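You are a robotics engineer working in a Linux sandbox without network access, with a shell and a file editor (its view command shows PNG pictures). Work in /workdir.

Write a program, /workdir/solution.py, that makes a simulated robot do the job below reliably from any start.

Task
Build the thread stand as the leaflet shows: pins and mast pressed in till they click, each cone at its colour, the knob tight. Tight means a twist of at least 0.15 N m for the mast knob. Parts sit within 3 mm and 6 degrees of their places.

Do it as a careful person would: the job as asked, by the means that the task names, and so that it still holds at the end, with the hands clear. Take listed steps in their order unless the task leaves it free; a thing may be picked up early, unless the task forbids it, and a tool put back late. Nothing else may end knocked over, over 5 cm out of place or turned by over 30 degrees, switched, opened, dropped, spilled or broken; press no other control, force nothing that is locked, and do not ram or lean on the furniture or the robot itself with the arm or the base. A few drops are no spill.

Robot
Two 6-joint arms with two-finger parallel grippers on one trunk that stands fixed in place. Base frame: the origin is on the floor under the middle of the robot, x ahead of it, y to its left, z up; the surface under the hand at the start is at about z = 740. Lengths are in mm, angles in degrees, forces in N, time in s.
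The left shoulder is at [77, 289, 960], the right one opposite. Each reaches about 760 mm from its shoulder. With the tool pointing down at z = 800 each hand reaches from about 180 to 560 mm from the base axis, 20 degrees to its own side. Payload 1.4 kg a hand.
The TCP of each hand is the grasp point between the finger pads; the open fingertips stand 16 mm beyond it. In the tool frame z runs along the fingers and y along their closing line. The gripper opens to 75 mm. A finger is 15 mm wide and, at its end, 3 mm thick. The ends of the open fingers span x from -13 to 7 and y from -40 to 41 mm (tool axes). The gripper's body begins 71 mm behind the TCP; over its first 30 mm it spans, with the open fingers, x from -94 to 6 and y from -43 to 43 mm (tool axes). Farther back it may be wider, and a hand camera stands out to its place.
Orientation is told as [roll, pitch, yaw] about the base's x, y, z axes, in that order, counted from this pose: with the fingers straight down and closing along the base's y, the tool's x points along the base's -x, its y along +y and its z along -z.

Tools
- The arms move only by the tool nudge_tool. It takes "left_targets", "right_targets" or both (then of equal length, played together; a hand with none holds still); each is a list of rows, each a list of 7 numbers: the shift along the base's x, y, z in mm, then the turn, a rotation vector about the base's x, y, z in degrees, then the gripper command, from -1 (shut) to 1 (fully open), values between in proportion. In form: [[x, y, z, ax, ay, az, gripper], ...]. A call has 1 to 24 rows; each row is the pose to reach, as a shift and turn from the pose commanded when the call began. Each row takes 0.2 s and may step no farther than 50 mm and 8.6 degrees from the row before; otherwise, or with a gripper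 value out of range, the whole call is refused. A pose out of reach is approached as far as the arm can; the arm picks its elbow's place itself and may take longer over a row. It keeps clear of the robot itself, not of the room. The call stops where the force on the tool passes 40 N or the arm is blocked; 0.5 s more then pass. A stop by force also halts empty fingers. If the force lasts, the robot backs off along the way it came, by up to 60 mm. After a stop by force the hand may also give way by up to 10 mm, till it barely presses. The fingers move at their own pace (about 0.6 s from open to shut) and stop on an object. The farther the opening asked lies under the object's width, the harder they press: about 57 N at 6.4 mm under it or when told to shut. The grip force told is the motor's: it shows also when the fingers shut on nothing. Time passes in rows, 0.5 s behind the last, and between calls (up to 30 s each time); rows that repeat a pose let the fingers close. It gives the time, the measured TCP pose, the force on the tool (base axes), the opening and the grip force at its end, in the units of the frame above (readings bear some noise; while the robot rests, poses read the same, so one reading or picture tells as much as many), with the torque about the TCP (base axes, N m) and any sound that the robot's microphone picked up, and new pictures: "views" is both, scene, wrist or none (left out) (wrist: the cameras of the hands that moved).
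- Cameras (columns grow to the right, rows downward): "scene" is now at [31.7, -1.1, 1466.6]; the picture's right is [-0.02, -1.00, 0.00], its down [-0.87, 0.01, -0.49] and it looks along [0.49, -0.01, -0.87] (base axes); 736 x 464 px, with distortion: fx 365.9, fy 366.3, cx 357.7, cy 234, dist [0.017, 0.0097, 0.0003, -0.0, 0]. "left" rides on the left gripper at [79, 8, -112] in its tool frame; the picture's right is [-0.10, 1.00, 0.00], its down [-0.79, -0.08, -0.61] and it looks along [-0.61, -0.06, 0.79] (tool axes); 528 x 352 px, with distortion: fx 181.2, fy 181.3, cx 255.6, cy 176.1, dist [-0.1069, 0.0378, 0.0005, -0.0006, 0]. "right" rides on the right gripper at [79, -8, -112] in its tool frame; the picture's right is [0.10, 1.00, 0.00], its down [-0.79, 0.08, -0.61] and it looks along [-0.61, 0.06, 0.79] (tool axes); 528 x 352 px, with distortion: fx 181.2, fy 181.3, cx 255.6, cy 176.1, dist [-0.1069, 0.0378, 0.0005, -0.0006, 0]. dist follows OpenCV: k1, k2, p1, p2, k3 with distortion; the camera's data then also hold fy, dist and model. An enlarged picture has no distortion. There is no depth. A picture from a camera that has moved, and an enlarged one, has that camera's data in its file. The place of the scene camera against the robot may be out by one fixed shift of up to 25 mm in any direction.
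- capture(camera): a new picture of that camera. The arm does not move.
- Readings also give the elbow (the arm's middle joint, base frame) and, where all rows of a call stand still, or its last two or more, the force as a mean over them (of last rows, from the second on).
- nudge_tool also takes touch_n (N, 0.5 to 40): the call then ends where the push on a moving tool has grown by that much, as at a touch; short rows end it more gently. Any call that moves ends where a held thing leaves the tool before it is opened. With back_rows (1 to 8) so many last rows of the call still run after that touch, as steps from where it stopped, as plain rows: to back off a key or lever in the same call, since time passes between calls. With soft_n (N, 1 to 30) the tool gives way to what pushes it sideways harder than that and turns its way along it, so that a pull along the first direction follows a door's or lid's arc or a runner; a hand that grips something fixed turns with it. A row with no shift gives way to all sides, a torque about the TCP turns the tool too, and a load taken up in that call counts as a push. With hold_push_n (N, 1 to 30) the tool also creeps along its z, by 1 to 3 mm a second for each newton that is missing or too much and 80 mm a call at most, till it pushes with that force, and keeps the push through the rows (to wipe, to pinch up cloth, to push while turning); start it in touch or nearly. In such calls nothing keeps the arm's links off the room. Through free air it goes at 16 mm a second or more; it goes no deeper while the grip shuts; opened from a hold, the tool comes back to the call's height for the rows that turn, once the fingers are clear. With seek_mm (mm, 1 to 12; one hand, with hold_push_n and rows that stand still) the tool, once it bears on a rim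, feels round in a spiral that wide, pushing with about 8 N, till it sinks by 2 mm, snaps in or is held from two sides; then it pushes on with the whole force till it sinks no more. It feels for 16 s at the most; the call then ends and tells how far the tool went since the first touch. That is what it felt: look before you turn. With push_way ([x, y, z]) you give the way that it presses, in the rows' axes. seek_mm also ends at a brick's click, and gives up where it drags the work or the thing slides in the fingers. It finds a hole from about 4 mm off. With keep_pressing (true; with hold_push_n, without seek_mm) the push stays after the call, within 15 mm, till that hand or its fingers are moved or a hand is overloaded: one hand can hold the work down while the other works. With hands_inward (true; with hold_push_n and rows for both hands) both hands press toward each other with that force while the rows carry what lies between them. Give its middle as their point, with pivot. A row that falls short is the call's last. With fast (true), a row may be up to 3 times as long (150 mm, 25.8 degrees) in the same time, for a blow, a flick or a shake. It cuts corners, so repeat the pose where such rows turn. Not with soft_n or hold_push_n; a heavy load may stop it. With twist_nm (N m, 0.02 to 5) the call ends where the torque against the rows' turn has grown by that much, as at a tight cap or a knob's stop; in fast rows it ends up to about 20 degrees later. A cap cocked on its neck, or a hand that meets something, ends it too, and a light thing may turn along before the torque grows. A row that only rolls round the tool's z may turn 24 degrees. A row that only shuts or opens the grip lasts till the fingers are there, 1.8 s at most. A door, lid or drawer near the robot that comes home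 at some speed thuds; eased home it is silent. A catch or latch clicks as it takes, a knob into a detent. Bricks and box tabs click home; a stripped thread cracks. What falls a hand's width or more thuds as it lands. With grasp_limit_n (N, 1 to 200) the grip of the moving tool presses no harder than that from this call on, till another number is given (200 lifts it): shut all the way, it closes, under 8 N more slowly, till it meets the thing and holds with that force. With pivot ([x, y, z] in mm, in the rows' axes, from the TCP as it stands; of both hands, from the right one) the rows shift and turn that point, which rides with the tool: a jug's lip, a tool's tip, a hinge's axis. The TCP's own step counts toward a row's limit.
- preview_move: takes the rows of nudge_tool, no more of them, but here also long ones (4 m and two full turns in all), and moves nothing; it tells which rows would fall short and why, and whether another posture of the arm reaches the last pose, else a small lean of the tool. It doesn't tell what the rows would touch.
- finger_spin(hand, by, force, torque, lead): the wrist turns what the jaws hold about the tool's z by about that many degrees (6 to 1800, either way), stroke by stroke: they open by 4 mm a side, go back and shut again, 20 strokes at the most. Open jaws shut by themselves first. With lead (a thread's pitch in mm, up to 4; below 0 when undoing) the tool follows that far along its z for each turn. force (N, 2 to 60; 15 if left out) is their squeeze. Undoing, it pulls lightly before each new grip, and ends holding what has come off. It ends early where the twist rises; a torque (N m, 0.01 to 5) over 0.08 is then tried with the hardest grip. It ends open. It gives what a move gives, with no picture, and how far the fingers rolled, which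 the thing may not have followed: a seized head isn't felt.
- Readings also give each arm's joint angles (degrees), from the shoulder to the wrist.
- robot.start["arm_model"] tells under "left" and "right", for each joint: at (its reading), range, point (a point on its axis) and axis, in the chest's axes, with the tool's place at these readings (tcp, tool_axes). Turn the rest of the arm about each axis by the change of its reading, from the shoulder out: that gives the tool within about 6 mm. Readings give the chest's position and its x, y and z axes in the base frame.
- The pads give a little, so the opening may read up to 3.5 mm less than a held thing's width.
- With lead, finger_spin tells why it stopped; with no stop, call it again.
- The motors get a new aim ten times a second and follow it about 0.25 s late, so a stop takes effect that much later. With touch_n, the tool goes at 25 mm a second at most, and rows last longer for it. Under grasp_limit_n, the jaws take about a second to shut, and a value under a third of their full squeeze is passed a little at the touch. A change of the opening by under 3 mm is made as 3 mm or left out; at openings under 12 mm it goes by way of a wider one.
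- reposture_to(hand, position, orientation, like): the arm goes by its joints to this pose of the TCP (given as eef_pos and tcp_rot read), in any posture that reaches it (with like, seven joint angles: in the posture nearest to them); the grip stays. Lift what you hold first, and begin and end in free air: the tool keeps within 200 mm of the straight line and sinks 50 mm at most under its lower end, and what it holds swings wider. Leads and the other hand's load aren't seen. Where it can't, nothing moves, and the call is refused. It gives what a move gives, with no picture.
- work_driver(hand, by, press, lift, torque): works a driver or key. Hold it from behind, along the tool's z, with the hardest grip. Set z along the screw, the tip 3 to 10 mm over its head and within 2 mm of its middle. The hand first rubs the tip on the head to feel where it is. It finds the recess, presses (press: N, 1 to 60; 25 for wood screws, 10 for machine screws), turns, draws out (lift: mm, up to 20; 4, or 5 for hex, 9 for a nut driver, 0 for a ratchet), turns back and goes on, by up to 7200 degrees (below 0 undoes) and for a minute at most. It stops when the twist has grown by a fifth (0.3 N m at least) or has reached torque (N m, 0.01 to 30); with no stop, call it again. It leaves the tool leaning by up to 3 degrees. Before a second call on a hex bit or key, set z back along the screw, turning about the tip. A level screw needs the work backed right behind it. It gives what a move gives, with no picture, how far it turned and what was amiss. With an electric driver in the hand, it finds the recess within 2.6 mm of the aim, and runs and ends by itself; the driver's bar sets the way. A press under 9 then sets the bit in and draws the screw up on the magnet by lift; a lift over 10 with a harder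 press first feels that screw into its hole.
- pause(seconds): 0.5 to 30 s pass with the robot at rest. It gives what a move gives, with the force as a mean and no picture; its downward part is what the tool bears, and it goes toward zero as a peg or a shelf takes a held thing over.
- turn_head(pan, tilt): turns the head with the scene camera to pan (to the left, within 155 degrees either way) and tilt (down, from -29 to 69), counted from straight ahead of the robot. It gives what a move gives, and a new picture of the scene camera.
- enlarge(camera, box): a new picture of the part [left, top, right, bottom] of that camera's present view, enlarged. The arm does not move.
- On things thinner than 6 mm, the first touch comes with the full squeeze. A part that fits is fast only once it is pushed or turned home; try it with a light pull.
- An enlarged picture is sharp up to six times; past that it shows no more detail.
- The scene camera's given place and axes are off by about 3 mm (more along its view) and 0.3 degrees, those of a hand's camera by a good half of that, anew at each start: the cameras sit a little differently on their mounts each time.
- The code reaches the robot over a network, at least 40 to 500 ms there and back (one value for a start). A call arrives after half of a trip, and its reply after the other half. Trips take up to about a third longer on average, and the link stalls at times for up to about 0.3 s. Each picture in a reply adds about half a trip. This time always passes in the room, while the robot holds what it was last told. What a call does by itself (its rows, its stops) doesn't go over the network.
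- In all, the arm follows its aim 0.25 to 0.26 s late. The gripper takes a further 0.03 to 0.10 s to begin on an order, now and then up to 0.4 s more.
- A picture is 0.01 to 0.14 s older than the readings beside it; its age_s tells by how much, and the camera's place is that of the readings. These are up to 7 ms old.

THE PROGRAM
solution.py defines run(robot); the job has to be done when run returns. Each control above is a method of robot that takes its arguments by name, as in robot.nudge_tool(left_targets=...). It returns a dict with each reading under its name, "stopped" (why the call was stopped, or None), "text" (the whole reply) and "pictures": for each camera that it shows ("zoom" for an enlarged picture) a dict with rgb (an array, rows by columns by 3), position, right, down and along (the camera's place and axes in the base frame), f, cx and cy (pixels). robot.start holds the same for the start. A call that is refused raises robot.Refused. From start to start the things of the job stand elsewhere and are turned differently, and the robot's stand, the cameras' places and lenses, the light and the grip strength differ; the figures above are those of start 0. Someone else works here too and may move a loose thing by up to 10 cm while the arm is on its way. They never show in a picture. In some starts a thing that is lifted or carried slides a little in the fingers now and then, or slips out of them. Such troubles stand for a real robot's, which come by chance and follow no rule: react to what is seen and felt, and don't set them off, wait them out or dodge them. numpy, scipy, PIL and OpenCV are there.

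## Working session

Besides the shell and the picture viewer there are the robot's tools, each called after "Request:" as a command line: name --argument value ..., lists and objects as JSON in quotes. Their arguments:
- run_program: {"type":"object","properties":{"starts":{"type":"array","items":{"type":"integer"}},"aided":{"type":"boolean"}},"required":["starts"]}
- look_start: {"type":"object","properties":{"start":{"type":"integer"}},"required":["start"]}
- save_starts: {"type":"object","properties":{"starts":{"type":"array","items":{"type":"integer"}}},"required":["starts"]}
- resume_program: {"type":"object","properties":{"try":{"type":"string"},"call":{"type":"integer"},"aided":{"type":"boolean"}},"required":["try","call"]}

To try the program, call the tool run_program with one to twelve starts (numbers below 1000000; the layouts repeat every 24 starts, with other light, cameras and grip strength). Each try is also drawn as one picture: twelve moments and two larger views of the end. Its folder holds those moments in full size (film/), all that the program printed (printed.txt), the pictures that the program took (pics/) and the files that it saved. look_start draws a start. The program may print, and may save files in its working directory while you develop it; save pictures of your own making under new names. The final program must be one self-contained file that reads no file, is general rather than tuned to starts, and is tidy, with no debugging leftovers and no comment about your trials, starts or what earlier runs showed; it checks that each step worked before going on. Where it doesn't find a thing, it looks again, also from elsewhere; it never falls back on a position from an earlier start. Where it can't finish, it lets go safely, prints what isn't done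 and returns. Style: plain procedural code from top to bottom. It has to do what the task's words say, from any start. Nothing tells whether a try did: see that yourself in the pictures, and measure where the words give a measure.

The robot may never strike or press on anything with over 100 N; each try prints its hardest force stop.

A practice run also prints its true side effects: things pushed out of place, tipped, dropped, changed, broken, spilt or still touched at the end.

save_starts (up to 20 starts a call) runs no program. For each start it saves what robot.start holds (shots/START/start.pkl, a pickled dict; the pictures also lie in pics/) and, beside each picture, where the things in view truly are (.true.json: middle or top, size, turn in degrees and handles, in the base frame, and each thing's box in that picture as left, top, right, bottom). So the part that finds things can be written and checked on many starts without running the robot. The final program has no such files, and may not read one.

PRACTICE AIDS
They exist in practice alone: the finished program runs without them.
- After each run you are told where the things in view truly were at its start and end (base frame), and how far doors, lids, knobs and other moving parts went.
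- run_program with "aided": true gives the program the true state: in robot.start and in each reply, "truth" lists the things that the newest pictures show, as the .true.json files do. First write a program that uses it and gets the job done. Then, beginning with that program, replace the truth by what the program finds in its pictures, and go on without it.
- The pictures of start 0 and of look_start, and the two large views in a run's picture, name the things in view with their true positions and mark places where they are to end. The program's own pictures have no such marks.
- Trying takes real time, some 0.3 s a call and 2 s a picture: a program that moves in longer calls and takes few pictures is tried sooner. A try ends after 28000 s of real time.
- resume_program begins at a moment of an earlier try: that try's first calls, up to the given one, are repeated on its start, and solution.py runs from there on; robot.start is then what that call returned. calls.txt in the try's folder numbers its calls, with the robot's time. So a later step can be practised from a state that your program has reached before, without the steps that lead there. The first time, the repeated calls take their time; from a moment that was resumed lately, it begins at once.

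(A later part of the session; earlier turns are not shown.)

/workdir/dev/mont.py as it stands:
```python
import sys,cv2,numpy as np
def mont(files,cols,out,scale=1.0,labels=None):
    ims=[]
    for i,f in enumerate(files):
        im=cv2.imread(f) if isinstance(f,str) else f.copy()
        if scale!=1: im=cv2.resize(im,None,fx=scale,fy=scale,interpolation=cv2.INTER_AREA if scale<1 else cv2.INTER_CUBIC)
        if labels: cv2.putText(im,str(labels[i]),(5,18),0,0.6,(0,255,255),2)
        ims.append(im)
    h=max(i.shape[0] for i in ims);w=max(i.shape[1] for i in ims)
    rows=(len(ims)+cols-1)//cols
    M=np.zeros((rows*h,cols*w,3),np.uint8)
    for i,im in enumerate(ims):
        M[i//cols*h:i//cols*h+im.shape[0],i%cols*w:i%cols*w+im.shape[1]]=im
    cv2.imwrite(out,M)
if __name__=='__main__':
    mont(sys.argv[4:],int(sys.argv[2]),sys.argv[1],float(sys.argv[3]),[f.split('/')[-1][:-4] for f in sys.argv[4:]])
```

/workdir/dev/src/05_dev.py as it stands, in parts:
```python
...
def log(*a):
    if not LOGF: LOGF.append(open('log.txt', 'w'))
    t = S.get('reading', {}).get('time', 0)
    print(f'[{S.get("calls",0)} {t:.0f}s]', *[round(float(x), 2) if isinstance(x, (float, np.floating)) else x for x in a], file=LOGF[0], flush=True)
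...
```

```bash
cd /workdir/dev/src; cat 88_knob.py 90_job.py; cat ../h9.py
```

```text
# ---------------------------------------------------------------- the guide bar and the knob

KNOB_SEAT, KNOB_THREAD, KNOB_WIDTH = 156.3, 5.5, 25.
KNOB_CLEAR = 45.  # the opening at which the fingers pass round the knob
TIGHT = .3  # N m, twice what is asked


def part(kind):
    return next(thing for thing in S['parts'] if thing['kind'] == kind)


def bar_seat():
    return on_base(0, 0, KNOB_SEAT - height_of('bar'))


def bar_turn():
    """How far the head camera sees the guide bar turned from its place, as the play on the mast allows."""
    bar, (place, axes) = part('bar'), bar_seat()
    view = close_up('scene', hull_of(bar), 30)
    starts = [(place, about_z(yaw) @ axes) for yaw in range(-12, 13, 2)]
    share = refit(bar, [view], (), starts, np.zeros((1, 3)), (1, 1, .2, .3, .3, 1.5))
    yaw = wrapped(heading(bar['pose'][1][:, 0]) - heading(axes[:, 0]), 180)
    note('say', 'bar turn', yaw, share, bar['pose'][0] - place)  #DEV
    note('view', 'bar', view, [bar])  #DEV
    if share < FAIR:
        raise Trouble('the guide bar is not in its place')
    return yaw


def straighten_bar(limit):
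    """If the guide bar is turned by more than a limit, pushes its nearer end in line."""
    yaw = bar_turn()
    if abs(yaw) < limit:
        return
    spot, ahead = on_base(-9, 110 * np.sign(yaw), KNOB_SEAT - 5)[0], S['base'][1][:, 0]
    ways = []
    for hand, swerve, tilt in itertools.product(HANDS, range(-40, 41, 10), (30, 40, 50)):
        axes = leaning(heading(ahead) + swerve, tilt)
        poses = [(spot - axes @ [-9, 0, 16] - back * ahead + up * UP, axes) for back, up in ((30, 35), (30, 0), (0, 0))]
        ways.append((min(reach_margin(hand, stacked(poses)).min(), 25) - abs(swerve) / 4 - tilt / 5, hand, poses))
    _, hand, (above, behind, pushed) = max(ways, key=lambda way: way[0])
    S[hand]['grip'] = grip_for(2)
    travel(hand, above)
    locate(hand)
    settle(hand, behind, 1.5)
    locate(hand)
    move(hand, pushed, shift=3., rest=2)
    note('state', hand, 'pushed the bar', pushed)  #DEV
    move(hand, behind, above, shift=10.)
    park(hand)
    bar_turn()  #DEV


def longest_stroke():
    """The hand that can best turn the seated knob, and the tool's poses along a clockwise stroke.

    A tilted hand has the lowest corner of its pads at the foot of the knob's rim, so that they bear on all of it.
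    """
    turns = np.array([about_z(yaw) for yaw in range(360, -360, -6)])
    seats = (np.tile(on_base(0, 0, KNOB_SEAT)[0], (len(turns), 1)), turns)
    best = (-np.inf, None, None)
    for hand, tilt in itertools.product(HANDS, range(0, 46, 5)):
        axes = leaning(0, tilt)
        poses = compose(seats, ([-7 * np.cos(np.radians(2 * tilt)), 0, 6.5] - axes @ [5, 0, 16], axes))
        free = np.minimum(reach_margin(hand, poses), reach_margin(hand, raised(poses, 30))) > 10
        if free.any():
            points, radii = arm_points(hand, (poses[0][free], poses[1][free]), np.full(free.sum(), KNOB_CLEAR))
            free[free] = gaps(points, radii, S['fixed'], 20.) > 15
        first, last = max(np.flatnonzero(np.diff(np.r_[0, free, 0])).reshape(-1, 2), key=np.ptp, default=(0, 0))
        spare = max(0, last - first - 26) // 2
        first, last = first + spare, last - spare
        if 6 * (last - first) - tilt > best[0] and last - first > 4:
            best = (6 * (last - first) - tilt, hand, [(poses[0][k], poses[1][k]) for k in range(first, last)])
    if best[1] is None:
        raise Trouble('no hand can turn the knob')
    return best[1:]


def nearest_of(hand, stroke):
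    return int(np.argmin([length(difference(tool(hand), pose)[3:]) for pose in stroke]))


def go_over_knob(hand, stroke, height):
    """Brings the open hand over the knob, and learns its errors at both ends of a stroke."""
    S[hand]['grip'] = grip_for(KNOB_CLEAR)
    for end in (stroke[-1], stroke[0]):
        travel(hand, raised(end, height + 28))
        locate(hand)


def leave_knob(hand):
    set_opening(hand, KNOB_CLEAR, grasp_limit_n=200)
    lift(hand, 30, 10.)
    park(hand)


def grip_knob(hand, stroke, force):
    """Goes back over the knob to the start of a stroke and shuts the fingers; returns whether they hold the knob."""
    for _ in range(2):
        set_opening(hand, KNOB_CLEAR)
        move(hand, *[raised(pose, 18) for pose in stroke[nearest_of(hand, stroke)::-1]], shift=12., rest=2)
        locate(hand)
        settle(hand, raised(stroke[0], 15), 2.)
        left, touched = lower(hand, stroke[0])
        if left < 5:
            settle(hand, raised(stroke[0], left + 1.5) if touched else stroke[0], 1.2)
            set_opening(hand, 0, grasp_limit_n=force)
            note('state', hand, 'shut', stroke[0])  #DEV
            if abs(opening(hand) - KNOB_WIDTH) < 4:
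                return True
    return False


def twist(hand):
    return S['reading'][hand + '_ft_torque'][2]


def tighten(hand, stroke, friction):
    """Grips the knob anew and turns it on in small steps; returns whether it came tight within that stroke."""
    for pose in rows_to(stroke[0], stroke[-1], angle=3.1) if grip_knob(hand, stroke, 45) else ():
        drive(hand, [joints_for(hand, pose)[0]])
        note('state', hand, f'tighten {friction}', pose)  #DEV
        if twist(hand) - friction > TIGHT or abs(opening(hand) - KNOB_WIDTH) > 4:
            return abs(opening(hand) - KNOB_WIDTH) <= 4
    return False


def screw(height):
    """Screws the knob down from a height, stroke by stroke; returns whether it came tight in two grips running.

    The poses of a stroke lie 6 degrees apart, and the thread's pitch is 1 mm.
    """
    hand, seated = longest_stroke()
    go_over_knob(hand, seated, height)
    frictions, tight = [], False
    for _ in range(int(60 * (height + 2) / (len(seated) - 1)) + 4):
        stroke = [raised(pose, max(height, 0) - k / 40) for k, pose in enumerate(seated)]
        if not grip_knob(hand, stroke, 30):
            break
        stopped = move(hand, *stroke[1:], twist_nm=.2)
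        height -= nearest_of(hand, stroke) / 60
        note('state', hand, f'stroke {height:.1f}', stroke[nearest_of(hand, stroke)])  #DEV
        friction = max(np.median(frictions or [.1]), 0)
        if stopped or height < -1.2 or (height < 1 and twist(hand) - friction > .15):
            tight = tighten(hand, stroke[:6], friction) and tighten(hand, stroke[:5], friction)
        elif height > 1:
            frictions.append(twist(hand))
        if tight:
            break
    leave_knob(hand)
    return tight


def slacken():
    """Undoes the seated knob by part of a turn, which frees the guide bar."""
    hand, seated = longest_stroke()
    stroke = seated[:13][::-1]
    go_over_knob(hand, stroke, 0.)
    if grip_knob(hand, stroke, 60):
        move(hand, *stroke[1:])
        note('state', hand, 'slackened', stroke[-1])  #DEV
    leave_knob(hand)


def knob_height():
    """How far above its seat the head camera sees the knob; None if it is not on the mast."""
    knob, view = part('knob'), close_up('scene', on_base(0, 0, KNOB_SEAT + 12)[0], 50)
    best = (.5, None)
    for height in (0, 2, 4, 6):
        knob['pose'] = on_base(0, 0, KNOB_SEAT + height)
        score, _ = score_fit(view, knob, (.3, 1, 2, .3, .3, .1), 2.5)
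        if score > best[0]:
            best = (score, knob['pose'][0][2] - DECK - KNOB_SEAT)
    note('say', 'knob height', *best)  #DEV
    knob['pose'] = None if best[1] is None else on_base(0, 0, KNOB_SEAT + best[1])
    return best[1]


# ---------------------------------------------------------------- the job

def is_known(thing):
    return thing['pose'] is not None and (thing['score'] > SURE or thing['home'])


def is_astray(thing):
    """Whether a thing is not seen since it left the hand, or is seen just where the hand's camera has missed it."""
    if not is_known(thing):
        return thing['handled']
    return thing['missed_at'] is not None and length(middle_of(thing) - thing['missed_at']) < 12


def is_at(thing, goal):
    """Whether a thing is at a goal: pins and mast count only once they have clicked."""
    if not is_known(thing) or not is_upright(thing) or (thing['kind'] in STEEL and not thing['home']):
        return False
    miss = thing['pose'][0] - goal[0]
    return length(miss[:2]) < (3.5 if thing['kind'] in ('bar', 'knob') else 8) and abs(miss[2]) < 7


def choose(parts, goals):
    """The cheapest next move; strays on the base go first, and goals that are listed first are preferred."""
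    strays = [thing for thing in parts if ground(middle_of(thing)) == DECK]
    best, limit = None, np.inf
    for group in (strays, parts):
        for rank, (colour, goal) in enumerate(goals):
            for thing in sorted(group, key=lambda thing: not is_upright(thing)):
                if thing.get('colour') == colour and (colour or rank == 0 or best is None):
                    step = plan(thing, goal, limit - 1.5 * rank)
                    if step is not None:
                        best, limit = step, step['cost'] + 1.5 * rank
        if best is not None:
            break
    return best


def assemble(kind, goals):
    """Brings parts of a kind to their goals, each of which is a colour (or None) and a pose."""
    for _ in range(5 * len(goals) + 8):
        survey(kind)
        parts = [thing for thing in S['parts'] if thing['kind'] == kind]
        for thing, (colour, goal) in itertools.product(parts, goals):
            if not thing['done'] and thing.get('colour') == colour and is_at(thing, goal):
                note('say', 'DONE', tint_of(thing), thing['pose'][0] - goal[0])  #DEV
                thing.update(done=True, pose=goal)
                goals = [entry for entry in goals if entry[1] is not goal]
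        if not goals:
            return
        parts = [thing for thing in parts if not thing['done']]
        astray = [thing for thing in parts if is_astray(thing) and not thing['hunts']]
        step = None if astray else choose([thing for thing in parts if is_known(thing)], goals)
        if step is None:
            thing = min(astray or parts, key=lambda thing: (is_known(thing), thing['hunts']))
            thing['hunts'] += 1
            if thing['hunts'] > 2:
                raise Trouble(f'a {kind} is out of reach' if is_known(thing) else f'a {kind} is not to be found')
            note('say', 'HUNT', tint_of(thing))  #DEV
            hunt(thing)
            continue
        note('plan', step)  #DEV
        try:
            take(step)
            put(step)
        except (Trouble, S['robot'].Refused) as trouble:
            note('say', 'TROUBLE', trouble)  #DEV
            recover(step)
        step['thing'].update(exact=False, seen=None, hunts=0)
    raise Trouble(f'a {kind} is not in its place')


def begin(robot):
    S.clear()
    S.update(robot=robot, reading=robot.start, fixed=[], parts=[], grey={}, heard='')
    S['robot'] = Spy(robot)  #DEV
    start_arms()
    S['fixed'].append(dict(kind='plate', pose=((shoulder('left') + shoulder('right')) / 2 - [58, 0, 217], EYE3)))
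    S['fixed'] += [dict(kind='shoulder', pose=(shoulder(hand) - 67 * UP, EYE3)) for hand in HANDS]
    for hand in HANDS:
        place, axes = tool(hand)
        move(hand, (np.r_[place[0] - 20, place[1], 1005], axes))
        park(hand)
    find_base()
    S['fixed'] += [dict(kind=kind) for kind in FIXTURES]
    S['parts'] = [dict(kind='cone', colour=colour) for colour in COLOURS]
    S['parts'] += [dict(kind=kind) for kind in ['knob', 'bar'] + ['disc'] * 4 + ['mast'] + ['pin'] * 4 + ['holder'] * 4]
    for thing in S['fixed'][-3:] + S['parts']:
        thing.update(pose=None, exact=False, seen=None, score=0., last_seen=None, missed_at=None,
                     handled=False, home=False, done=False, failures=[], hunts=0)
    survey(None)
    S['fixed'] += [dict(kind='pedestal', pose=raised(thing['pose'], -PEDESTAL))
                   for thing in S['parts'] if thing['kind'] == 'disc' and thing['pose'] is not None]
    for hand in HANDS:
        calibrate(hand)


def fasten_knob():
    """Sets the knob on the mast and screws it tight over a guide bar that is in line."""
    height = None
    for _ in range(5):
        if height is None:
            part('knob')['done'] = False
            assemble('knob', [(None, on_base(0, 0, KNOB_SEAT + KNOB_THREAD))])
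            height = KNOB_THREAD
        straighten_bar(2.5)
        tight = screw(height)
        height = knob_height()
        if height is not None and height < 2:
            if abs(bar_turn()) > 4.5:
                slacken()
            elif tight:
                return
    raise Trouble('the knob does not come tight over a straight guide bar')


def check_cones():
    """Looks once more at the cones, which cover the other parts."""
    for thing in S['parts']:
        if thing['kind'] == 'cone':
            goal = thing['pose']
            inspect(thing)
            if not is_at(thing, goal):
                raise Trouble(f'the {thing["colour"]} cone is no longer in its place')


def run(robot):
    left = ['pins', 'felt discs', 'holders', 'cones', 'mast', 'guide bar', 'knob', 'last check']
    try:
        begin(robot)
        holes = [on_base(0, y) for y in PIN_HOLES]
        felt = height_of('disc')
        for kind, goals in (('pin', [(None, raised(hole, -SOCKET)) for hole in holes]),
                            ('disc', [(None, hole) for hole in holes[::-1]]),
                            ('holder', [(None, raised(hole, felt)) for hole in holes]),
                            ('cone', [(colour, raised(hole, felt)) for colour, hole in zip(S['labels'], holes)][::-1]),
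                            ('mast', [(None, on_base(0, 0, -SOCKET))]),
                            ('bar', [(None, bar_seat())])):
            assemble(kind, goals)
            left.pop(0)
        fasten_knob()
        left.pop(0)
        check_cones()
        print('The thread stand is built.')
    except (Trouble, robot.Refused) as trouble:
        for hand in HANDS:
            if S[hand]['holds'] is not None:
                let_go(hand)
        print(f'Stopped: {trouble}. Not done: {", ".join(left)}.')
        note('say', 'STOPPED', trouble, left)  #DEV
"""replay of measure_held on saved steel views, with false priors"""
from off import *
import off,time
G=off.__dict__; LAST={}
def nt(what,*a):
    if what=='refit': LAST['fits']=a
    if what=='after': LAST['share']=a[3]
G['note']=nt
def replay(pk,slide=0,sw=0):
    view,thing=restore(pk); hand=[h for h in HANDS if S[h]['holds'] is thing][0]
    G['locate']=lambda h,l=False:dict(located=S['second'] is not None); G['close_up']=lambda *a:view; G['head_view']=lambda *a:S['second']
    p,R=thing['in_hand']; pads=np.array([0,0,7.])
    thing['in_hand']=compose((pads,turn([0,sw,0])),(p+slide*R[:,2]-pads,R))
    ok=measure_held(hand); return thing,view,hand,(p,R),ok
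def files(kinds,runs='02[13]'):
    import re
    for f in sorted(glob.glob(f'/workdir/runs/{runs}_start*/log.txt')):
        for l in open(f):
            m=re.match(r'\[(\d+) \d+s\] held (\w+) \[([^\]]*)\] ([\d.]+)',l)
            if m and m[2] in kinds: yield f[:-7]+f'{int(m[1]):04d}_held.pkl',m[2],np.array(m[3].split(),float),float(m[4])
if __name__=='__main__':
    for pk,kind,d,sh in files(sys.argv[1].split(',')):
        if 'start45' in pk and kind=='mast' and int(pk[-13:-9])>750: continue
        thing,view,hand,was,ok=replay(pk); base=thing['in_hand']; o=f"{pk[14:-9]} {kind} old{sh:.2f} new{LAST['share']:.2f} d{np.linalg.norm(difference(base,was)[:3]-d[:3]):.1f} foot{foot_score(view,thing):.2f}"
        for sl,sw in ((10,0),(22,0),(0,6),(0,-6)):
            thing,_,_,_,ok=replay(pk,sl,sw); o+=f" |{np.linalg.norm(thing['in_hand'][0]-base[0]):4.1f}{'' if ok else '!'}"
        print(o,flush=True)
```

```bash
cd /workdir/dev; diff src_023/60_parts.py src/60_parts.py; diff src_023/80_handling.py src/80_handling.py; cat off.py ed.py build.sh lg.sh seg.sh; cat h9p.txt | head -50
```

```text
171a172,179
> def contrasts(view, points, across):
>     """How plainly a view shows an edge at points, from 0 to 1; middling where it does not show them."""
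>     inner, outer = sample(view['image'], view, points - across), sample(view['image'], view, points + across)
>     contrast = np.linalg.norm(inner - outer, axis=-1) / (.04 + .1 * np.linalg.norm(inner + outer, axis=-1))
>     shown = in_view(view, points) & (sample(view['blocked'], view, points) == 0)
>     return np.where(shown, np.minimum(contrast, 1), .4)
> 
> 
176,180c184,192
<     points = edges[:, :3] + slides[:, None]
<     inner, outer = sample(view['image'], view, points - across), sample(view['image'], view, points + across)
<     contrast = np.linalg.norm(inner - outer, axis=-1) / (.04 + .1 * np.linalg.norm(inner + outer, axis=-1))
<     shown = in_view(view, points) & (sample(view['blocked'], view, points) == 0)
<     return np.where(shown, np.minimum(contrast, 1), .4).mean(1)
---
>     return contrasts(view, edges[:, :3] + slides[:, None], across).mean(1)
> 
> 
> def foot_score(view, thing):
>     """How plainly a view shows a pin or the mast to end at its foot, from 0 to 1."""
>     rim, out, _ = silhouette(thing, view['pose'][0], 240)
>     downward = -out @ thing['pose'][1][:, 2]
>     foot = downward > .75 * downward.max()
>     return min(2.5 * np.median(contrasts(view, rim[None, foot], out[foot])), 1.) * in_view(view, rim[foot]).all()
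186a199,200
>     A pin or mast that hangs in a hand, whose frame is then given, is apt to slide down, and as its long sides
>     fit anywhere, its foot has to show.
188c202
<     before, hull = thing['pose'], hull_of(thing)
---
>     before, hull, hangs = thing['pose'], hull_of(thing), frame is not None and thing['kind'] in STEEL
192c206
<         moved = np.linalg.norm(moved, axis=-1).mean(-1)
---
>         moved = np.linalg.norm(moved * [1, 1, .2 if hangs else 1], axis=-1).mean(-1)
194a209,211
>     def credit(pose):
>         return foot_score(views[0], dict(thing, pose=pose)) if hangs else 1.
> 
198c215
<         scores -= drawback(shifted(start, slides))
---
>         scores = scores * credit(start) - drawback(shifted(start, slides))
204c221
<     for thing['pose'] in [before] + [pose for _, pose in sorted(trials, key=lambda trial: -trial[0])[:4]]:
---
>     for thing['pose'] in [before] + [pose for _, pose in sorted(trials, key=lambda trial: -trial[0])[:4 + 2 * hangs]]:
206,208c223,225
<     note('refit', fits, before)  #DEV
<     thing['pose'] = max(fits, key=lambda fit: fit[1] - drawback(fit[0]))[0]
<     share = fit_thing(thing, views[:1], (.4, .4, .4, .2, .2, .2), 0, None, plays[:1])[1]
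---
>     note('refit', fits, before, [credit(fit[0]) for fit in fits])  #DEV
>     thing['pose'] = max(fits, key=lambda fit: fit[1] * credit(fit[0]) - drawback(fit[0]))[0]
>     share = fit_thing(thing, views[:1], (.4, .4, .4, .2, .2, .2), 0, None, plays[:1])[1] * credit(thing['pose'])
293c310,313
<     return (evidence(view, thing) or 0) + .4 * (share - .8) - .4 * (1 - ends_agree(view, thing)), share
---
>     seen = evidence(view, thing) or 0
>     if seen and thing['kind'] not in STEEL:
>         seen = max(seen, share - .25)
>     return seen + .4 * (share - .8) - .4 * (1 - ends_agree(view, thing)), share
124c124,128
<     thing['pose'] = held_pose(hand)
---
>     thing['pose'] = pose = held_pose(hand)
>     pads, steel = place + 7 * axes[:, 2], thing['kind'] in STEEL
>     count, pace = (32, 80 / length(pose[0] - pads)) if steel else (8, min(7.5, 160 / size_of(thing['kind'])))
>     starts = [compose((pads, turn(k * pace * axes[:, 1])), shifted(pose, -pads)) for k in range(-count, count + 1)]
>     slides = np.array([(x, 0, z) for x in range(-14, 15, 2) for z in range(-14, 15, 2)]) @ axes.T
126c130,133
<     hull = hull[np.linalg.norm(hull - thing['pose'][0], axis=1) < 95]
---
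>     hull = hull[np.linalg.norm(hull - pose[0], axis=1) < 95]
>     if steel:
>         starts += [shifted(pose, slide * pose[1][:, 2]) for slide in np.arange(-33, 20, 1.5)]
>         slides, hull = np.zeros((1, 3)), np.vstack([hull, point_of(thing, -25)])
128c135
<     plays = [depth_play(views[0], thing['pose'][0], 2.)]
---
>     plays = [depth_play(views[0], pose[0], 2.)]
132,134d138
<     pads, pace = place + 7 * axes[:, 2], min(7.5, 160 / size_of(thing['kind']))
<     starts = [compose((pads, turn(k * pace * axes[:, 1])), shifted(thing['pose'], -pads)) for k in range(-8, 9)]
<     slides = np.array([(x, 0, z) for x in range(-14, 15, 2) for z in range(-14, 15, 2)]) @ axes.T
179a184
>         thing['missed_at'] = middle
226c231
<         if stopped:
---
>         if stopped or tool(hand)[0][2] < seat[0][2] - 11:
"""offline harness: from off import *"""
import sys,glob,pickle,os
sys.path.insert(0,'/workdir/dev')
from mont import mont
for f in ['/workdir/dev/src/10_head.py','/workdir/dev/src/05_dev.py']+sorted(glob.glob('/workdir/dev/src/[2-9]*.py')):
    exec(compile(open(f).read(),f,'exec'))
def log(*a): print(*a)
class Fake:
    def __init__(s,start): s.start=start
def load_start(n):
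    st=pickle.load(open(f'/workdir/shots/{n%24}/start.pkl','rb'))
    S.clear(); S.update(robot=Fake(st),reading=st,fixed=[],parts=[],head_error=np.zeros(6)); start_arms(); return st
def survey(n):
    load_start(n); d=pickle.load(open(f'/workdir/runs/006_start{n}/survey.pkl','rb'))
    b=[t for t in d['truth'] if t['name']=='thread guide bar'][0]['centre']; S['true_base']=(np.array([b[0]+170,b[1]-10,769.]),EYE3)
    S['head']=d['scene']; vs=[view_of(p,'scene') for p in d['tiles']+d['close']]
    whole=view_of(d['scene'],'scene')
    S['base']=spot_base(whole); fit_base([whole],(10,10,3,15,.1,.1),(7,5,4,3,2,2))
    for v in vs: v['pose']=displaced(camera_pose(v),S['head_error'])
    S['labels']=('yellow','green','red','blue')
    sh=fit_base(vs[:8],(5,5,1,8,.25,.25),(8,6,4,3,2,1.5),S['labels'])
    for v in vs+[whole]: v['pose']=displaced(camera_pose(v),S['head_error'])
    S['marks']=placed(base_edges(S['labels']),S['base'])
    S['fixed']=[dict(kind='mat',pose=on_base(-70,0,TABLE-DECK)),dict(kind='cleats',pose=on_base(-9.5,0,MAT-DECK)),dict(kind='base',pose=on_base(-9.5,0,MAT-DECK))]
    return d,vs,whole
def from_truth(p): return compose(compose(S['base'],inverse(S['true_base'])),(np.array(p,float),EYE3))
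def draw(view,*sets,box=None,k=1):
    im=np.ascontiguousarray(view['rgb'][:,:,::-1]); o=np.zeros(2)
    if box is not None:
        px=project(view,box); o=np.maximum(px.min(0)-12,0).astype(int); e=(px.max(0)+12).astype(int); im=im[o[1]:e[1],o[0]:e[0]]
        k=min(520/im.shape[0],600/im.shape[1])
    im=cv2.resize(im,None,fx=k,fy=k,interpolation=cv2.INTER_CUBIC)
    for i,e in enumerate(sets):
        for p in project(view,e[:,:3]): cv2.circle(im,tuple(np.round(np.clip((p-o+.5)*k-.5,-999,9999)).astype(int)),1,[(255,0,255),(0,255,0),(0,0,255)][i%3],-1)
    return im
def revive(v):
    v=dict(v); v['image']=cv2.GaussianBlur(v['rgb'].astype(np.float32)/255,(0,0),.6); return v
def over(n):
    load_start(n); d=pickle.load(open(f'/workdir/runs/011_start{n}/over.pkl','rb')); S.update(d['S']); S['grey']={}
    d['whole']=revive(d['whole']); d['over']=revive(d['over']); d['close']=[(t,revive(v)) for t,v in d['close']]; balance(d['over']); return d
def sub(p,*pairs):
    s=open('/workdir/dev/src/'+p).read()
    for a,b in pairs:
        assert s.count(a)==1,(p,a,s.count(a)); s=s.replace(a,b)
    open('/workdir/dev/src/'+p,'w').write(s)
def cut(p,name,new):
    import re
    s=open('/workdir/dev/src/'+p).read(); m=re.search(r'^def '+name+r'\(.*?(?=\n\n\n|\Z)',s,re.S|re.M); assert m,name
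    open('/workdir/dev/src/'+p,'w').write((s[:m.start()]+new.strip('\n')+s[m.end():]).rstrip('\n')+'\n')
#!/bin/bash
# build.sh main.py : dev build;  build.sh final : clean build
cd /workdir/dev
if [ "$1" = final ]; then cat src/[1-9]*.py | grep -v '#DEV' > ../solution.py
else cat src/10_head.py src/05_dev.py $(ls src/[2-9]*.py) "$@" > ../solution.py; fi
python3 -m py_compile ../solution.py; rm -rf ../__pycache__
#!/bin/bash
# lg.sh RUN : short story of a run
grep -E "PLAN|TROUBLE|DONE|STOPPED|lost|FAILED|SAYS.*(passed|left the|slip|thud|crack|blocked|heard: [^s])|knob height" /workdir/runs/$1/log.txt | sed -E 's/ margin [0-9-]+ J \[[^]]*\]//g; s/==== PLAN/P/; s/ grip \[[^]]*\]//; s/ cpu.*//; s/say //; s/  +/ /g; s/SAYS nudge_tool //' | cut -c1-${2:-170}
#!/bin/bash
# seg.sh RUN lo hi [width]
awk -v lo=$2 -v hi=$3 '{n=substr($1,2)+0} n>=lo && n<=hi' /workdir/runs/$1/log.txt | grep -v -E "^\S+ \S+ +(lead|travel)|None \| stops so far" | sed -E 's/ +/ /g; s/stops so far.*//; s/\[ /[/g; s/ \]/]/g; s/; the commanded pose[^|]*//; s/SAYS nudge_tool //; s/the force on the tool changed by as much as was asked/TOUCH/; s/ \((left|right) hand\)//; s/ T \[[^]]*\]//; s/ at \[[^]]*\]//; s/ (left|right) / /' | cut -c1-${4:-170}
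021_start28/0053 pin old0.90 new0.90 d0.3 foot1.00 | 0.1 | 0.1 | 0.3 | 3.8
021_start28/0083 pin old0.93 new0.89 d0.8 foot1.00 | 0.5 | 0.5 | 1.1 | 2.5
021_start28/0115 pin old0.91 new0.89 d0.1 foot1.00 | 0.6 | 0.6 | 0.0 | 0.1
021_start28/0142 pin old0.98 new0.98 d0.2 foot1.00 | 0.1 | 0.2 | 2.8 | 0.1
021_start31/0054 pin old0.94 new0.94 d0.1 foot1.00 | 0.3 | 0.2 | 4.3 | 5.8
021_start31/0086 pin old0.96 new0.96 d0.1 foot1.00 | 0.0 | 0.0 | 0.1 | 2.2
021_start31/0121 pin old0.98 new0.91 d0.3 foot1.00 | 0.1 | 0.2 | 2.4 | 2.5
021_start31/0160 pin old0.84 new0.84 d0.1 foot1.00 | 0.2 | 0.2 | 0.5 | 0.1
021_start32/0058 pin old0.94 new0.94 d0.1 foot1.00 | 0.1 | 0.1 | 0.7 | 0.0
021_start32/0093 pin old0.82 new0.82 d0.0 foot1.00 | 0.3 | 0.6 | 0.0 | 0.0
021_start32/0106 pin old0.98 new0.98 d0.2 foot1.00 | 0.2 | 0.1 | 1.5 | 0.4
021_start32/0140 pin old1.00 new0.93 d1.4 foot1.00 | 0.5 | 1.0 | 3.0 | 0.0
021_start32/0172 pin old0.93 new0.91 d0.3 foot1.00 | 0.2 | 0.2 | 0.5 | 0.2
021_start43/0056 pin old0.93 new0.93 d0.0 foot1.00 | 0.6 | 0.6 | 0.8 | 1.5
021_start43/0089 pin old0.98 new0.98 d0.0 foot1.00 | 1.1 | 1.5 | 2.6 | 0.5
021_start43/0125 pin old0.98 new1.00 d1.3 foot1.00 | 0.5 | 0.5 | 1.3 | 1.6
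021_start43/0153 pin old0.96 new0.94 d0.5 foot1.00 | 0.7 | 0.7 | 0.6 | 1.6
021_start44/0054 pin old0.88 new0.86 d0.1 foot1.00 | 0.1 | 0.1 | 0.0 | 0.0
021_start44/0086 pin old0.96 new0.96 d0.1 foot1.00 | 0.2 | 0.1 | 1.5 | 0.0
021_start44/0120 pin old0.96 new0.90 d0.8 foot1.00 | 0.7 | 0.5 | 3.0 | 0.8
021_start44/0134 pin old1.00 new0.98 d0.5 foot1.00 | 0.2 | 0.2 | 0.6 | 2.0
021_start44/0166 pin old0.96 new0.96 d0.1 foot1.00 | 1.8 | 1.6 | 0.3 |12.1
021_start61/0054 pin old0.92 new0.94 d0.1 foot1.00 | 0.1 | 0.1 | 5.2 | 5.2
021_start61/0081 pin old0.94 new0.94 d0.5 foot1.00 | 0.3 | 0.3 | 6.1 | 6.3
021_start61/0094 pin old0.96 new0.96 d0.0 foot1.00 | 0.5 | 0.5 | 3.6 | 5.8
021_start61/0131 pin old0.85 new0.83 d0.3 foot1.00 | 0.1 | 0.2 | 0.3 | 1.1
021_start61/0162 pin old0.89 new0.86 d0.1 foot1.00 | 0.3 | 0.2 | 2.0 | 0.0
023_start39/0055 pin old0.94 new0.92 d0.8 foot1.00 | 0.6 | 0.1 | 0.9 | 0.4
023_start39/0085 pin old0.90 new0.92 d0.4 foot1.00 | 0.4 | 0.8 | 1.8 | 0.3
023_start39/0098 pin old0.94 new0.88 d0.2 foot1.00 | 0.4 | 1.2 | 1.1 | 0.0
023_start39/0131 pin old0.91 new0.91 d0.1 foot1.00 | 0.1 | 0.0 | 0.2 | 0.1
023_start39/0160 pin old0.93 new0.89 d0.3 foot1.00 | 1.4 | 1.4 | 0.7 | 0.3
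023_start39/0172 pin old0.91 new0.93 d0.1 foot1.00 | 0.3 | 0.2 | 0.0 | 0.2
023_start45/0053 pin old0.94 new0.94 d0.2 foot1.00 | 0.0 | 0.1 | 0.0 | 0.1
023_start45/0088 pin old0.96 new0.92 d0.5 foot1.00 | 1.0 | 1.0 | 2.9 | 0.0
023_start45/0119 pin old0.98 new0.96 d0.5 foot1.00 | 0.2 | 0.5 | 0.4 | 2.5
023_start45/0145 pin old0.91 new0.91 d0.1 foot1.00 | 0.6 | 0.2 | 0.4 | 0.1
023_start52/0057 pin old0.96 new0.98 d1.1 foot1.00 | 0.4 | 0.4 | 5.5 | 5.1
023_start52/0096 pin old0.94 new0.96 d0.4 foot1.00 | 0.0 | 0.0 | 1.9 | 0.1
023_start52/0129 pin old0.83 new0.85 d0.8 foot1.00 | 0.1 | 0.1 | 0.4 | 2.1
023_start52/0161 pin old0.91 new0.91 d0.1 foot1.00 | 0.3 | 0.3 | 3.0 | 0.8
023_start55/0053 pin old1.00 new1.00 d0.1 foot1.00 | 0.2 | 0.2 | 3.3 | 2.7
023_start55/0083 pin old1.00 new0.98 d0.0 foot1.00 | 0.2 | 0.2 | 0.4 | 0.0
023_start55/0117 pin old0.92 new0.96 d1.7 foot1.00 | 0.4 | 0.4 | 2.0 | 2.3
023_start55/0129 pin old0.96 new0.92 d1.1 foot1.00 | 0.4 | 0.4 | 3.3 | 0.9
023_start55/0163 pin old0.98 new0.94 d0.0 foot1.00 | 0.0 | 0.1 | 0.0 | 0.0
023_start56/0055 pin old0.89 new0.91 d0.5 foot1.00 | 0.2 | 0.1 | 0.2 | 1.8
023_start56/0093 pin old0.98 new0.96 d0.6 foot1.00 | 0.1 | 0.0 | 1.7 | 0.7
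023_start56/0126 pin old0.96 new0.96 d0.4 foot1.00 | 0.1 | 0.8 | 0.0 | 2.2
023_start56/0153 pin old0.98 new0.98 d1.0 foot1.00 | 0.3 | 0.3 | 0.0 | 0.0
```

```bash
cd /workdir/runs; grep -H -E "held mast" 02[13]_start*/log.txt | sed -E 's/ +/ /g' | cut -c1-150; echo; grep -H -E "PLAN mast" 02[13]_start*/log.txt | sed -E 's/ +/ /g' | cut -c1-260
```

```text
021_start28/log.txt:[546 779s] held mast [ 0.7 -0.5 -0.3 -0.3 0.5 -0.1] 0.96 ev 0.89 w 13.3
021_start31/log.txt:[591 1022s] held mast [-1.3 -0.4 1.2 -0.3 -0.8 0. ] 0.89 ev 0.95 w 13.2
021_start43/log.txt:[595 847s] held mast [-0.6 -0.5 -0.3 0.4 -0.3 -0.5] 0.99 ev 0.98 w 13.3
021_start44/log.txt:[583 796s] held mast [ 1.5 -0.8 -0.2 0.2 0.7 -0.3] 0.96 ev 0.9 w 13.1
023_start39/log.txt:[631 948s] held mast [ 1.2 0. -0.7 0.1 0.2 -0.3] 0.98 ev 0.87 w 13.2
023_start45/log.txt:[683 1053s] held mast [ 3.1 0.3 -1.6 -0. 1.2 -0.2] 0.86 ev 0.81 w 13.2
023_start45/log.txt:[706 1080s] held mast [-1.5 -0.1 0.8 -0.2 -0.9 -0. ] 0.9 ev 0.82 w 13.2
023_start45/log.txt:[719 1097s] held mast [ 0. 0.4 -0. -0. 0. -0. ] 0.66 ev 0.5 w 13.2
023_start45/log.txt:[744 1124s] held mast [-0. -0.4 0. -0. 0. 0.1] 0.62 ev 0.56 w 13.2
023_start45/log.txt:[767 1150s] held mast [ 0. 0.9 -0. -0.1 0. 0.1] 0.62 ev 0.5 w 13.2
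023_start45/log.txt:[790 1175s] held mast [-0. -0.6 0. 0. -0. 0. ] 0.62 ev 0.51 w 13.2
023_start45/log.txt:[814 1201s] held mast [-0. -0. 0. 0. -0. 0.] 0.61 ev 0.52 w 13.2
023_start45/log.txt:[840 1230s] held mast [ 0. -0.5 -0. -0. 0. -0. ] 0.63 ev 0.56 w 13.2
023_start45/log.txt:[863 1259s] held mast [ 2.3 0.1 -0.1 0.1 1.9 0. ] 0.6 ev 0.59 w 13.2
023_start45/log.txt:[917 1352s] held mast [-1.7 3.1 5.3 -0.6 -2.1 0.2] 0.67 ev 0.92 w 9.2
023_start45/log.txt:[939 1377s] held mast [-2. -0.3 7.4 -0.1 -2.7 -0.3] 0.76 ev 0.93 w 9.2
023_start45/log.txt:[953 1391s] held mast [ 0.5 -0.4 0.1 -0.2 0.3 -0.1] 0.79 ev 1.0 w 9.2
023_start45/log.txt:[975 1416s] held mast [ 0.6 -0.1 -0.7 -0.1 0.4 -0.1] 0.73 ev 0.89 w 9.2
023_start45/log.txt:[998 1441s] held mast [ 1.2 0.5 -1.6 -0.1 0.8 0.1] 0.7 ev 0.87 w 9.2
023_start45/log.txt:[1018 1463s] held mast [ 0.7 0.2 -1.8 -0.1 0.7 -0.1] 0.7 ev 0.81 w 9.2
023_start45/log.txt:[1042 1490s] held mast [ 0.1 -0.2 2. -0. -0.6 -0.1] 0.71 ev 0.78 w 9.2
023_start45/log.txt:[1065 1516s] held mast [-0.3 0.8 -1.2 -0.1 0.3 0.2] 0.65 ev 0.77 w 9.2
023_start45/log.txt:[1089 1547s] held mast [ 1.4 0.7 -2.1 -0.2 0.9 0.3] 0.62 ev 0.68 w 9.2
023_start52/log.txt:[566 854s] held mast [-0.6 -0.2 0.8 0.4 -1. -0.2] 0.96 ev 0.94 w 13.3
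023_start55/log.txt:[597 869s] held mast [-1. -0.9 1.1 -0. -0.8 -0.1] 0.94 ev 0.93 w 13.2
023_start56/log.txt:[645 916s] held mast [ 1. 0.3 -0.5 0.1 0.4 0.1] 0.98 ev 0.94 w 13.2
023_start67/log.txt:[557 895s] held mast [-0.5 0.2 0.6 -0.2 -0.9 -0. ] 1.0 ev 0.92 w 13.3
023_start68/log.txt:[578 853s] held mast [ 0. -1.2 -0.8 0.2 0. -0.6] 1.0 ev 0.96 w 13.1
023_start85/log.txt:[533 915s] held mast [-0.4 0.8 -1.7 -0.2 -0.3 -0.1] 1.0 ev 0.98 w 9.1
023_start85/log.txt:[549 942s] held mast [ 0.7 -0.5 -1.4 -0.1 1.1 -0.2] 0.97 ev None w 9.1

021_start28/log.txt:[533 758s] ==== PLAN mast right 7.47 from [-190. -311. -18.] up to [ 0. 0. -12.] last grip [ -3.2 0. 110.5] tilt 30 margin 58 J [-11. -6. 141. 15. 85. -13.] > tilt 30 margin 41 J [ 32. 49. 62. 42. 106. 25.] cpu 60
021_start31/log.txt:[575 993s] ==== PLAN mast right 8.06 from [-191. -310. -18.] up to [ 0. 0. -12.] last grip [ -3.2 0. 109.6] tilt 45 margin 42 J [-11. -0. 145. -9. 82. -8.] > tilt 45 margin 51 J [ 30. 50. 67. 23. 111. 22.] cpu 42
021_start43/log.txt:[579 823s] ==== PLAN mast right 7.26 from [-191. -310. -18.] up to [ 0. 0. -12.] last grip [ -3.2 0. 110.5] tilt 30 margin 77 J [-21. -1. 137. 17. 80. -23.] > tilt 30 margin 58 J [ 26. 44. 71. 38. 103. 19.] cpu 48
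021_start44/log.txt:[570 776s] ==== PLAN mast right 7.22 from [-190. -311. -18.] up to [ 0. 0. -12.] last grip [ -3.1 0. 110.9] tilt 23 margin 82 J [-23. -2. 135. 31. 83. -19.] > tilt 23 margin 57 J [ 26. 44. 70. 51. 101. 27.] cpu 48
021_start61/log.txt:[529 782s] ==== PLAN mast right 9.57 from [-190. -311. -18.] up to [ 0. 0. -12.] last grip [ -3.2 -0. 138.5] tilt 30 margin 24 J [ 17. -28. 150. 35. 100. 18.] > tilt 30 margin 24 J [ 46. 51. 52. 60. 112. 44.] cpu 51
021_start61/log.txt:[540 798s] ==== PLAN mast right 10.81 from [-189. -312. -16.] up to [ 0. 0. -12.] last grip [ -3.2 -0. 138.5] tilt 30 margin 24 J [ 18. -28. 150. 35. 101. 18.] > tilt 30 margin 25 J [ 46. 51. 52. 61. 113. 44.] cpu 51
021_start61/log.txt:[552 815s] ==== PLAN mast right 11.89 from [-190. -311. -16.] up to [ 0. 0. -12.] last grip [ -7.7 0. 146.3] tilt 30 margin 28 J [ 18. -30. 149. 38. 101. 18.] > tilt 30 margin 24 J [ 46. 50. 52. 62. 113. 45.] cpu 51
021_start61/log.txt:[565 833s] ==== PLAN mast right 10.52 from [-190. -311. -16.] up to [ 0. 0. -12.] last grip [ -5.7 0. 142.8] tilt 30 margin 27 J [ 18. -29. 149. 37. 101. 18.] > tilt 30 margin 24 J [ 46. 51. 52. 61. 113. 44.] cpu 52
021_start61/log.txt:[578 851s] ==== PLAN mast right 12.71 from [-190. -311. -16.] up to [ 0. 0. -12.] last grip [ -3.2 0. 138.5] tilt 30 margin 25 J [ 18. -28. 149. 36. 101. 17.] > tilt 30 margin 24 J [ 46. 51. 52. 61. 113. 44.] cpu 52
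021_start61/log.txt:[591 868s] ==== PLAN mast right 12.93 from [-190. -311. -16.] up to [ 0. 0. -12.] last grip [ -5.7 0. 142.8] tilt 30 margin 27 J [ 18. -29. 149. 37. 101. 18.] > tilt 30 margin 24 J [ 46. 51. 52. 62. 113. 45.] cpu 53
021_start61/log.txt:[605 887s] ==== PLAN mast right 9.78 from [-190. -311. -16.] up to [ 0. 0. -12.] last grip [ -3.2 0. 138.5] tilt 30 margin 25 J [ 18. -28. 149. 36. 101. 18.] > tilt 30 margin 24 J [ 46. 51. 52. 61. 113. 44.] cpu 53
021_start61/log.txt:[617 904s] ==== PLAN mast right 11.35 from [-190. -311. -16.] up to [ 0. 0. -12.] last grip [ -3.2 0. 138.5] tilt 30 margin 25 J [ 18. -28. 149. 36. 101. 18.] > tilt 30 margin 24 J [ 46. 51. 52. 61. 113. 44.] cpu 53
021_start61/log.txt:[630 922s] ==== PLAN mast right 10.82 from [-190. -311. -16.] up to [ 0. 0. -12.] last grip [ -5.7 0. 142.8] tilt 30 margin 27 J [ 18. -29. 149. 37. 101. 18.] > tilt 30 margin 24 J [ 46. 51. 52. 62. 113. 45.] cpu 54
021_start61/log.txt:[643 939s] ==== PLAN mast right 10.63 from [-190. -311. -16.] up to [ 0. 0. -12.] last grip [ -5.7 0. 142.8] tilt 30 margin 27 J [ 18. -29. 149. 37. 101. 18.] > tilt 30 margin 24 J [ 46. 51. 51. 62. 113. 44.] cpu 54
021_start61/log.txt:[655 956s] ==== PLAN mast right 13.31 from [-189. -311. -16.] up to [ 0. 0. -12.] last grip [ -7.7 0. 118.3] tilt 30 margin 7 J [ 18. -27. 154. 30. 101. 18.] > tilt 30 margin 33 J [ 46. 51. 57. 56. 113. 45.] cpu 55
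021_start61/log.txt:[668 974s] ==== PLAN mast right 10.5 from [-190. -311. -16.] up to [ 0. 0. -12.] last grip [ -3.2 0. 138.5] tilt 30 margin 25 J [ 18. -28. 149. 36. 101. 18.] > tilt 30 margin 24 J [ 46. 51. 51. 61. 113. 44.] cpu 55
021_start61/log.txt:[680 990s] ==== PLAN mast right 15.09 from [-190. -311. -16.] up to [ 0. 0. -12.] last grip [ -6.2 0. 142. ] tilt 38 margin 1 J [ 20. -37. 155. 32. 104. 18.] > tilt 38 margin 48 J [ 48. 44. 65. 49. 118. 44.] cpu 56
023_start39/log.txt:[618 928s] ==== PLAN mast right 7.22 from [-190. -311. -18.] up to [ 0. 0. -12.] last grip [ -3.1 0. 110.9] tilt 23 margin 67 J [-24. -6. 139. 27. 83. -22.] > tilt 23 margin 74 J [ 28. 39. 77. 43. 102. 26.] cpu 98
023_start45/log.txt:[669 1030s] ==== PLAN mast right 7.26 from [-190. -310. -18.] up to [ 0. 0. -12.] last grip [ -3.2 0. 110.5] tilt 30 margin 74 J [-21. -2. 138. 16. 80. -25.] > tilt 30 margin 60 J [ 26. 44. 72. 37. 103. 17.] cpu 76
023_start45/log.txt:[882 1292s] ==== PLAN mast right 18.28 from [-263. -300. -13.] LYING to [ 0. 0. -12.] last grip [-14. 0. 137.3] tilt 23 margin 33 J [-11. 66. 59. 77. 94. -16.] > tilt 68 margin 146 J [ 33. 26. 119. -28. 120. 8.] cpu 93
023_start45/log.txt:[902 1330s] ==== PLAN mast right 25.48 from [-269. -300. -13.] LYING to [ 0. 0. -12.] last grip [-13.8 -0. 135.5] tilt 15 margin 72 J [-11. 56. 77. 63. 93. -18.] > tilt 75 margin 126 J [ 34. 29. 124. -44. 122. 4.] cpu 105
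023_start45/log.txt:[1100 1561s] ==== PLAN mast right 18.31 from [-253. -345. -13.] LYING to [ 0. 0. -12.] last grip [-14. 0. 109.3] tilt 22 margin 51 J [-12. 61. 70. 71. 98. -27.] > tilt 68 margin 141 J [ 33. 30. 120. -34. 120. 8.] cpu 117
023_start52/log.txt:[551 830s] ==== PLAN mast right 7.49 from [-190. -310. -18.] up to [ 0. 0. -12.] last grip [ -3.2 0. 110.5] tilt 30 margin 58 J [-11. -6. 141. 14. 85. -13.] > tilt 30 margin 40 J [ 32. 50. 61. 42. 106. 25.] cpu 74
023_start55/log.txt:[583 846s] ==== PLAN mast right 8.05 from [-191. -310. -18.] up to [ 0. 0. -12.] last grip [ -3.2 0. 109.6] tilt 45 margin 44 J [-11. -1. 145. -8. 82. -8.] > tilt 45 margin 51 J [ 30. 50. 67. 23. 110. 22.] cpu 53
023_start56/log.txt:[632 897s] ==== PLAN mast right 7.25 from [-192. -309. -18.] up to [ 0. 0. -12.] last grip [ -3.2 0. 110.5] tilt 30 margin 78 J [-24. -1. 137. 16. 77. -17.] > tilt 30 margin 63 J [ 25. 43. 73. 36. 100. 25.] cpu 68
023_start67/log.txt:[541 868s] ==== PLAN mast right 7.26 from [-188. -311. -18.] up to [ 0. 0. -12.] last grip [ -3.2 0. 110.5] tilt 30 margin 79 J [-22. -1. 136. 17. 80. -23.] > tilt 30 margin 59 J [ 26. 44. 71. 38. 103. 19.] cpu 58
023_start68/log.txt:[564 830s] ==== PLAN mast right 7.22 from [-188. -311. -18.] up to [ 0. 0. -12.] last grip [ -3.1 0. 110.9] tilt 23 margin 80 J [-22. -2. 136. 30. 83. -19.] > tilt 23 margin 57 J [ 27. 44. 70. 51. 101. 27.] cpu 64
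023_start85/log.txt:[517 887s] ==== PLAN mast right 14.99 from [-190. -311. -18.] up to [ 0. 0. -12.] last grip [ -0. -3.2 110.1] tilt 37 margin 71 J [ -4. -2. 138. 54. 55. -93.] > tilt 38 margin 41 J [ 36. 50. 62. 50. 62. -45.] cpu 74
```

```bash
cd /workdir/runs; python3 - <<'E'
import re,glob,numpy as np
np.set_printoptions(precision=1,suppress=True,linewidth=200)
rows={}
for f in sorted(glob.glob('02[0-3]_start*/log.txt')):
    for l in open(f):
        m=re.match(r'\[(\d+) \d+s\] held (\w+) \[([^\]]*)\] ([\d.]+)',l)
        if m:
            d=np.array(m[3].split(),float); rows.setdefault(m[2],[]).append(d)
            if np.linalg.norm(d[:3])>4.5 and m[2]!='mast': print(f[:11],m[1],m[2],d,m[4])
for k,v in rows.items():
    v=np.array(v); print(k,len(v),'med abs',np.median(abs(v),0),'90%',np.percentile(abs(v),90,axis=0))
E
```

```text
020_start20 295 disc [ 1.2 -0.6 -5.1 -0.3 -4.6  0.1] 0.5
020_start4/ 189 disc [ 1.6 -0.8 -4.4  0.1 -4.3 -0. ] 0.4
021_start32 267 disc [  0.6  -0.7  -4.5   0.4 -18.6  -0.2] 0.47
021_start44 166 pin [ 4.8  0.2  1.5 -0.1  2.3  0.1] 0.96
023_start45 628 yellow [-4.5  0.3 -7.9 -0.2 24.6  0.8] 0.9
023_start67 253 disc [-4.2 -0.1 -1.7 -0.  -0.7  0. ] 0.9
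023_start85 484 green [ 6.4  0.6 -8.1 -0.3  9.3  0.2] 0.55
023_start85 506 yellow [ 3.8 -0.4 -3.8  0.4  3.7 -0.2] 0.67
pin 134 med abs [0.8 0.3 0.6 0.1 0.7 0.1] 90% [2.3 0.6 1.7 0.2 2.3 0.2]
disc 178 med abs [0.4 0.2 0.5 0.1 0.2 0. ] 90% [1.4 0.5 2.  0.5 1.3 0.2]
holder 187 med abs [0.4 0.2 0.4 0.1 0.2 0.1] 90% [1.4 0.7 1.3 0.4 1.2 0.4]
red 23 med abs [0.8 0.3 0.5 0.1 0.5 0.1] 90% [2.  0.7 1.2 0.3 2.3 0.3]
yellow 27 med abs [0.6 0.4 0.7 0.2 1.2 0.1] 90% [2.6 0.9 2.2 0.4 2.4 0.6]
blue 27 med abs [0.9 0.2 0.7 0.1 0.5 0.1] 90% [2.2 0.8 2.2 0.2 2.1 0.4]
green 22 med abs [0.4 0.4 0.9 0.2 1.2 0.1] 90% [2.4 1.  2.  0.3 4.4 0.4]
mast 46 med abs [1.  0.4 0.8 0.1 0.8 0.1] 90% [3.2 0.9 4.4 0.3 2.2 0.3]
bar 57 med abs [0.4 0.3 0.5 0.1 0.2 0.1] 90% [1.9 0.6 1.4 0.3 1.1 0.3]
knob 75 med abs [0.3 0.1 0.3 0.1 0.4 0.1] 90% [1.  0.4 1.1 0.3 3.1 0.2]
```

```bash
cd /workdir/runs; python3 ../dev/mont.py ../dev/a.png 3 .55 023_start45/0683_held.jpg 023_start45/0683_heldH.jpg 023_start45/0706_heldH.jpg 023_start52/0566_heldH.jpg 023_start55/0597_heldH.jpg 023_start68/0578_heldH.jpg 023_start85/0533_heldH.jpg 023_start45/0706_held.jpg 023_start45/0719_held.jpg; ../dev/seg.sh 023_start45 668 722 170
```

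```text
[669 1030s] say inspect mast 0.91 0.88 [-0. 0.2 -0.1 -0.2 -0. 0.1] False
[669 1030s] ==== PLAN mast 7.26 from [-190. -310. -18.] up to [0. 0. -12.] last grip [-3.2 0. 110.5] tilt 30 margin 74 J [-21. -2. 138. 16. 80. -25.] > tilt 30 margin 60 
[671 1034s] locate [-0.1 0.1 -0.1 0.1 -0.1 -0.1] 0.86 183
[672 1034s] take mast [-0.3 0.3 0.8 0.1 0.4 0.] 0.86 ev 0.92 w 28.1
[673 1036s] settle 1 [1.4 -0.7 0.] 0.57 [-0.3 -0.4 0.2]
[675 1042s] settle 1 [0.4 0.4 0.] 0.49 [-0.3 -0.3 0.1]
[676 1043s] shut miss [-0.7 -0.6 -0.5 0.2 0.3 -0.2] F [2.1, -0.4, 0.2] w 13.2 g 51.1
[681 1053s] locate [-0.9 -0.2 -0.5 0. -0.1 0.2] 0.97 152
[683 1053s] say head [0. 0.1 -0.] 1.0 127
[683 1053s] held mast [3.1 0.3 -1.6 -0. 1.2 -0.2] 0.86 ev 0.81 w 13.2
[683 1053s] say offer 0 0
[685 1055s] locate [-0.3 0.3 0.4 0.1 -0.1 0.1] 0.95 134
[697 1073s] settle 11 [-8.8 -2.3 0.] 3.59 [-0.3 1. 0.5]
[698 1074s] say dipped [-3.1 -1.2 2.5] [5.6, 0.8, 38.2]
[700 1076s] locate WIDE [2.9 1.4 3.6 0.1 -0.3 0.1] 0.09 9
[700 1076s] locate FAILED
[701 1076s] say dip [-3.7 -1.1 1.7] read [-3.6 -1.4 1.6] tilt 1.24 [5.8, 1.5, 36.1]
[704 1080s] locate [0.2 -0. 0. 0. -0. -0.] 0.06 10
[704 1080s] locate WIDE [5.1 0.4 3.2 0.5 -2.3 -0.7] 1.0 169
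[706 1080s] say head [0.2 0. -0.] 1.0 125
[706 1080s] held mast [-1.5 -0.1 0.8 -0.2 -0.9 -0.] 0.9 ev 0.82 w 13.2
[706 1080s] say offer 0 0
[708 1082s] locate [0.1 -0.1 0.3 -0.1 0. -0.] 0.1 18
[708 1082s] locate WIDE [-0.2 1.6 4.9 0.4 -1. 0.2] 1.0 166
[709 1082s] stopped in row 3: the force on the tool passed its limit at 41 N (the readings are from after the stop)| 
[709 1084s] settle 0 [14.1 1.1 0.] -10.72 [-0.7 0.3 -0.2]
[710 1085s] say dipped [-44.6 -6.5 -12.7] [2.6, -1.9, 22.0]
[713 1092s] locate WIDE [1.9 -2.8 0.1 -0.2 -1. -0.4] 0.78 40
[714 1092s] say dip [-53.4 0.4 -12.4] read [-57.1 -6.6 -19.5] tilt 15.2 [3.5, -1.6, 16.8]
[717 1097s] locate [-0.1 -0.2 -0.4 0. 0. 0.3] 0.25 45
[717 1097s] locate WIDE [-1.6 -0.5 -3.5 -0.3 0.6 0.1] 0.99 180
[719 1097s] say head [0.1 0.1 -0.] 1.0 106
[719 1097s] held mast [0. 0.4 -0. -0. 0. -0.] 0.66 ev 0.5 w 13.2
[719 1097s] say offer 1.5 0
[721 1099s] locate [-0.6 -0.4 -1. -0. 0.1 0.] 0.99 164
```

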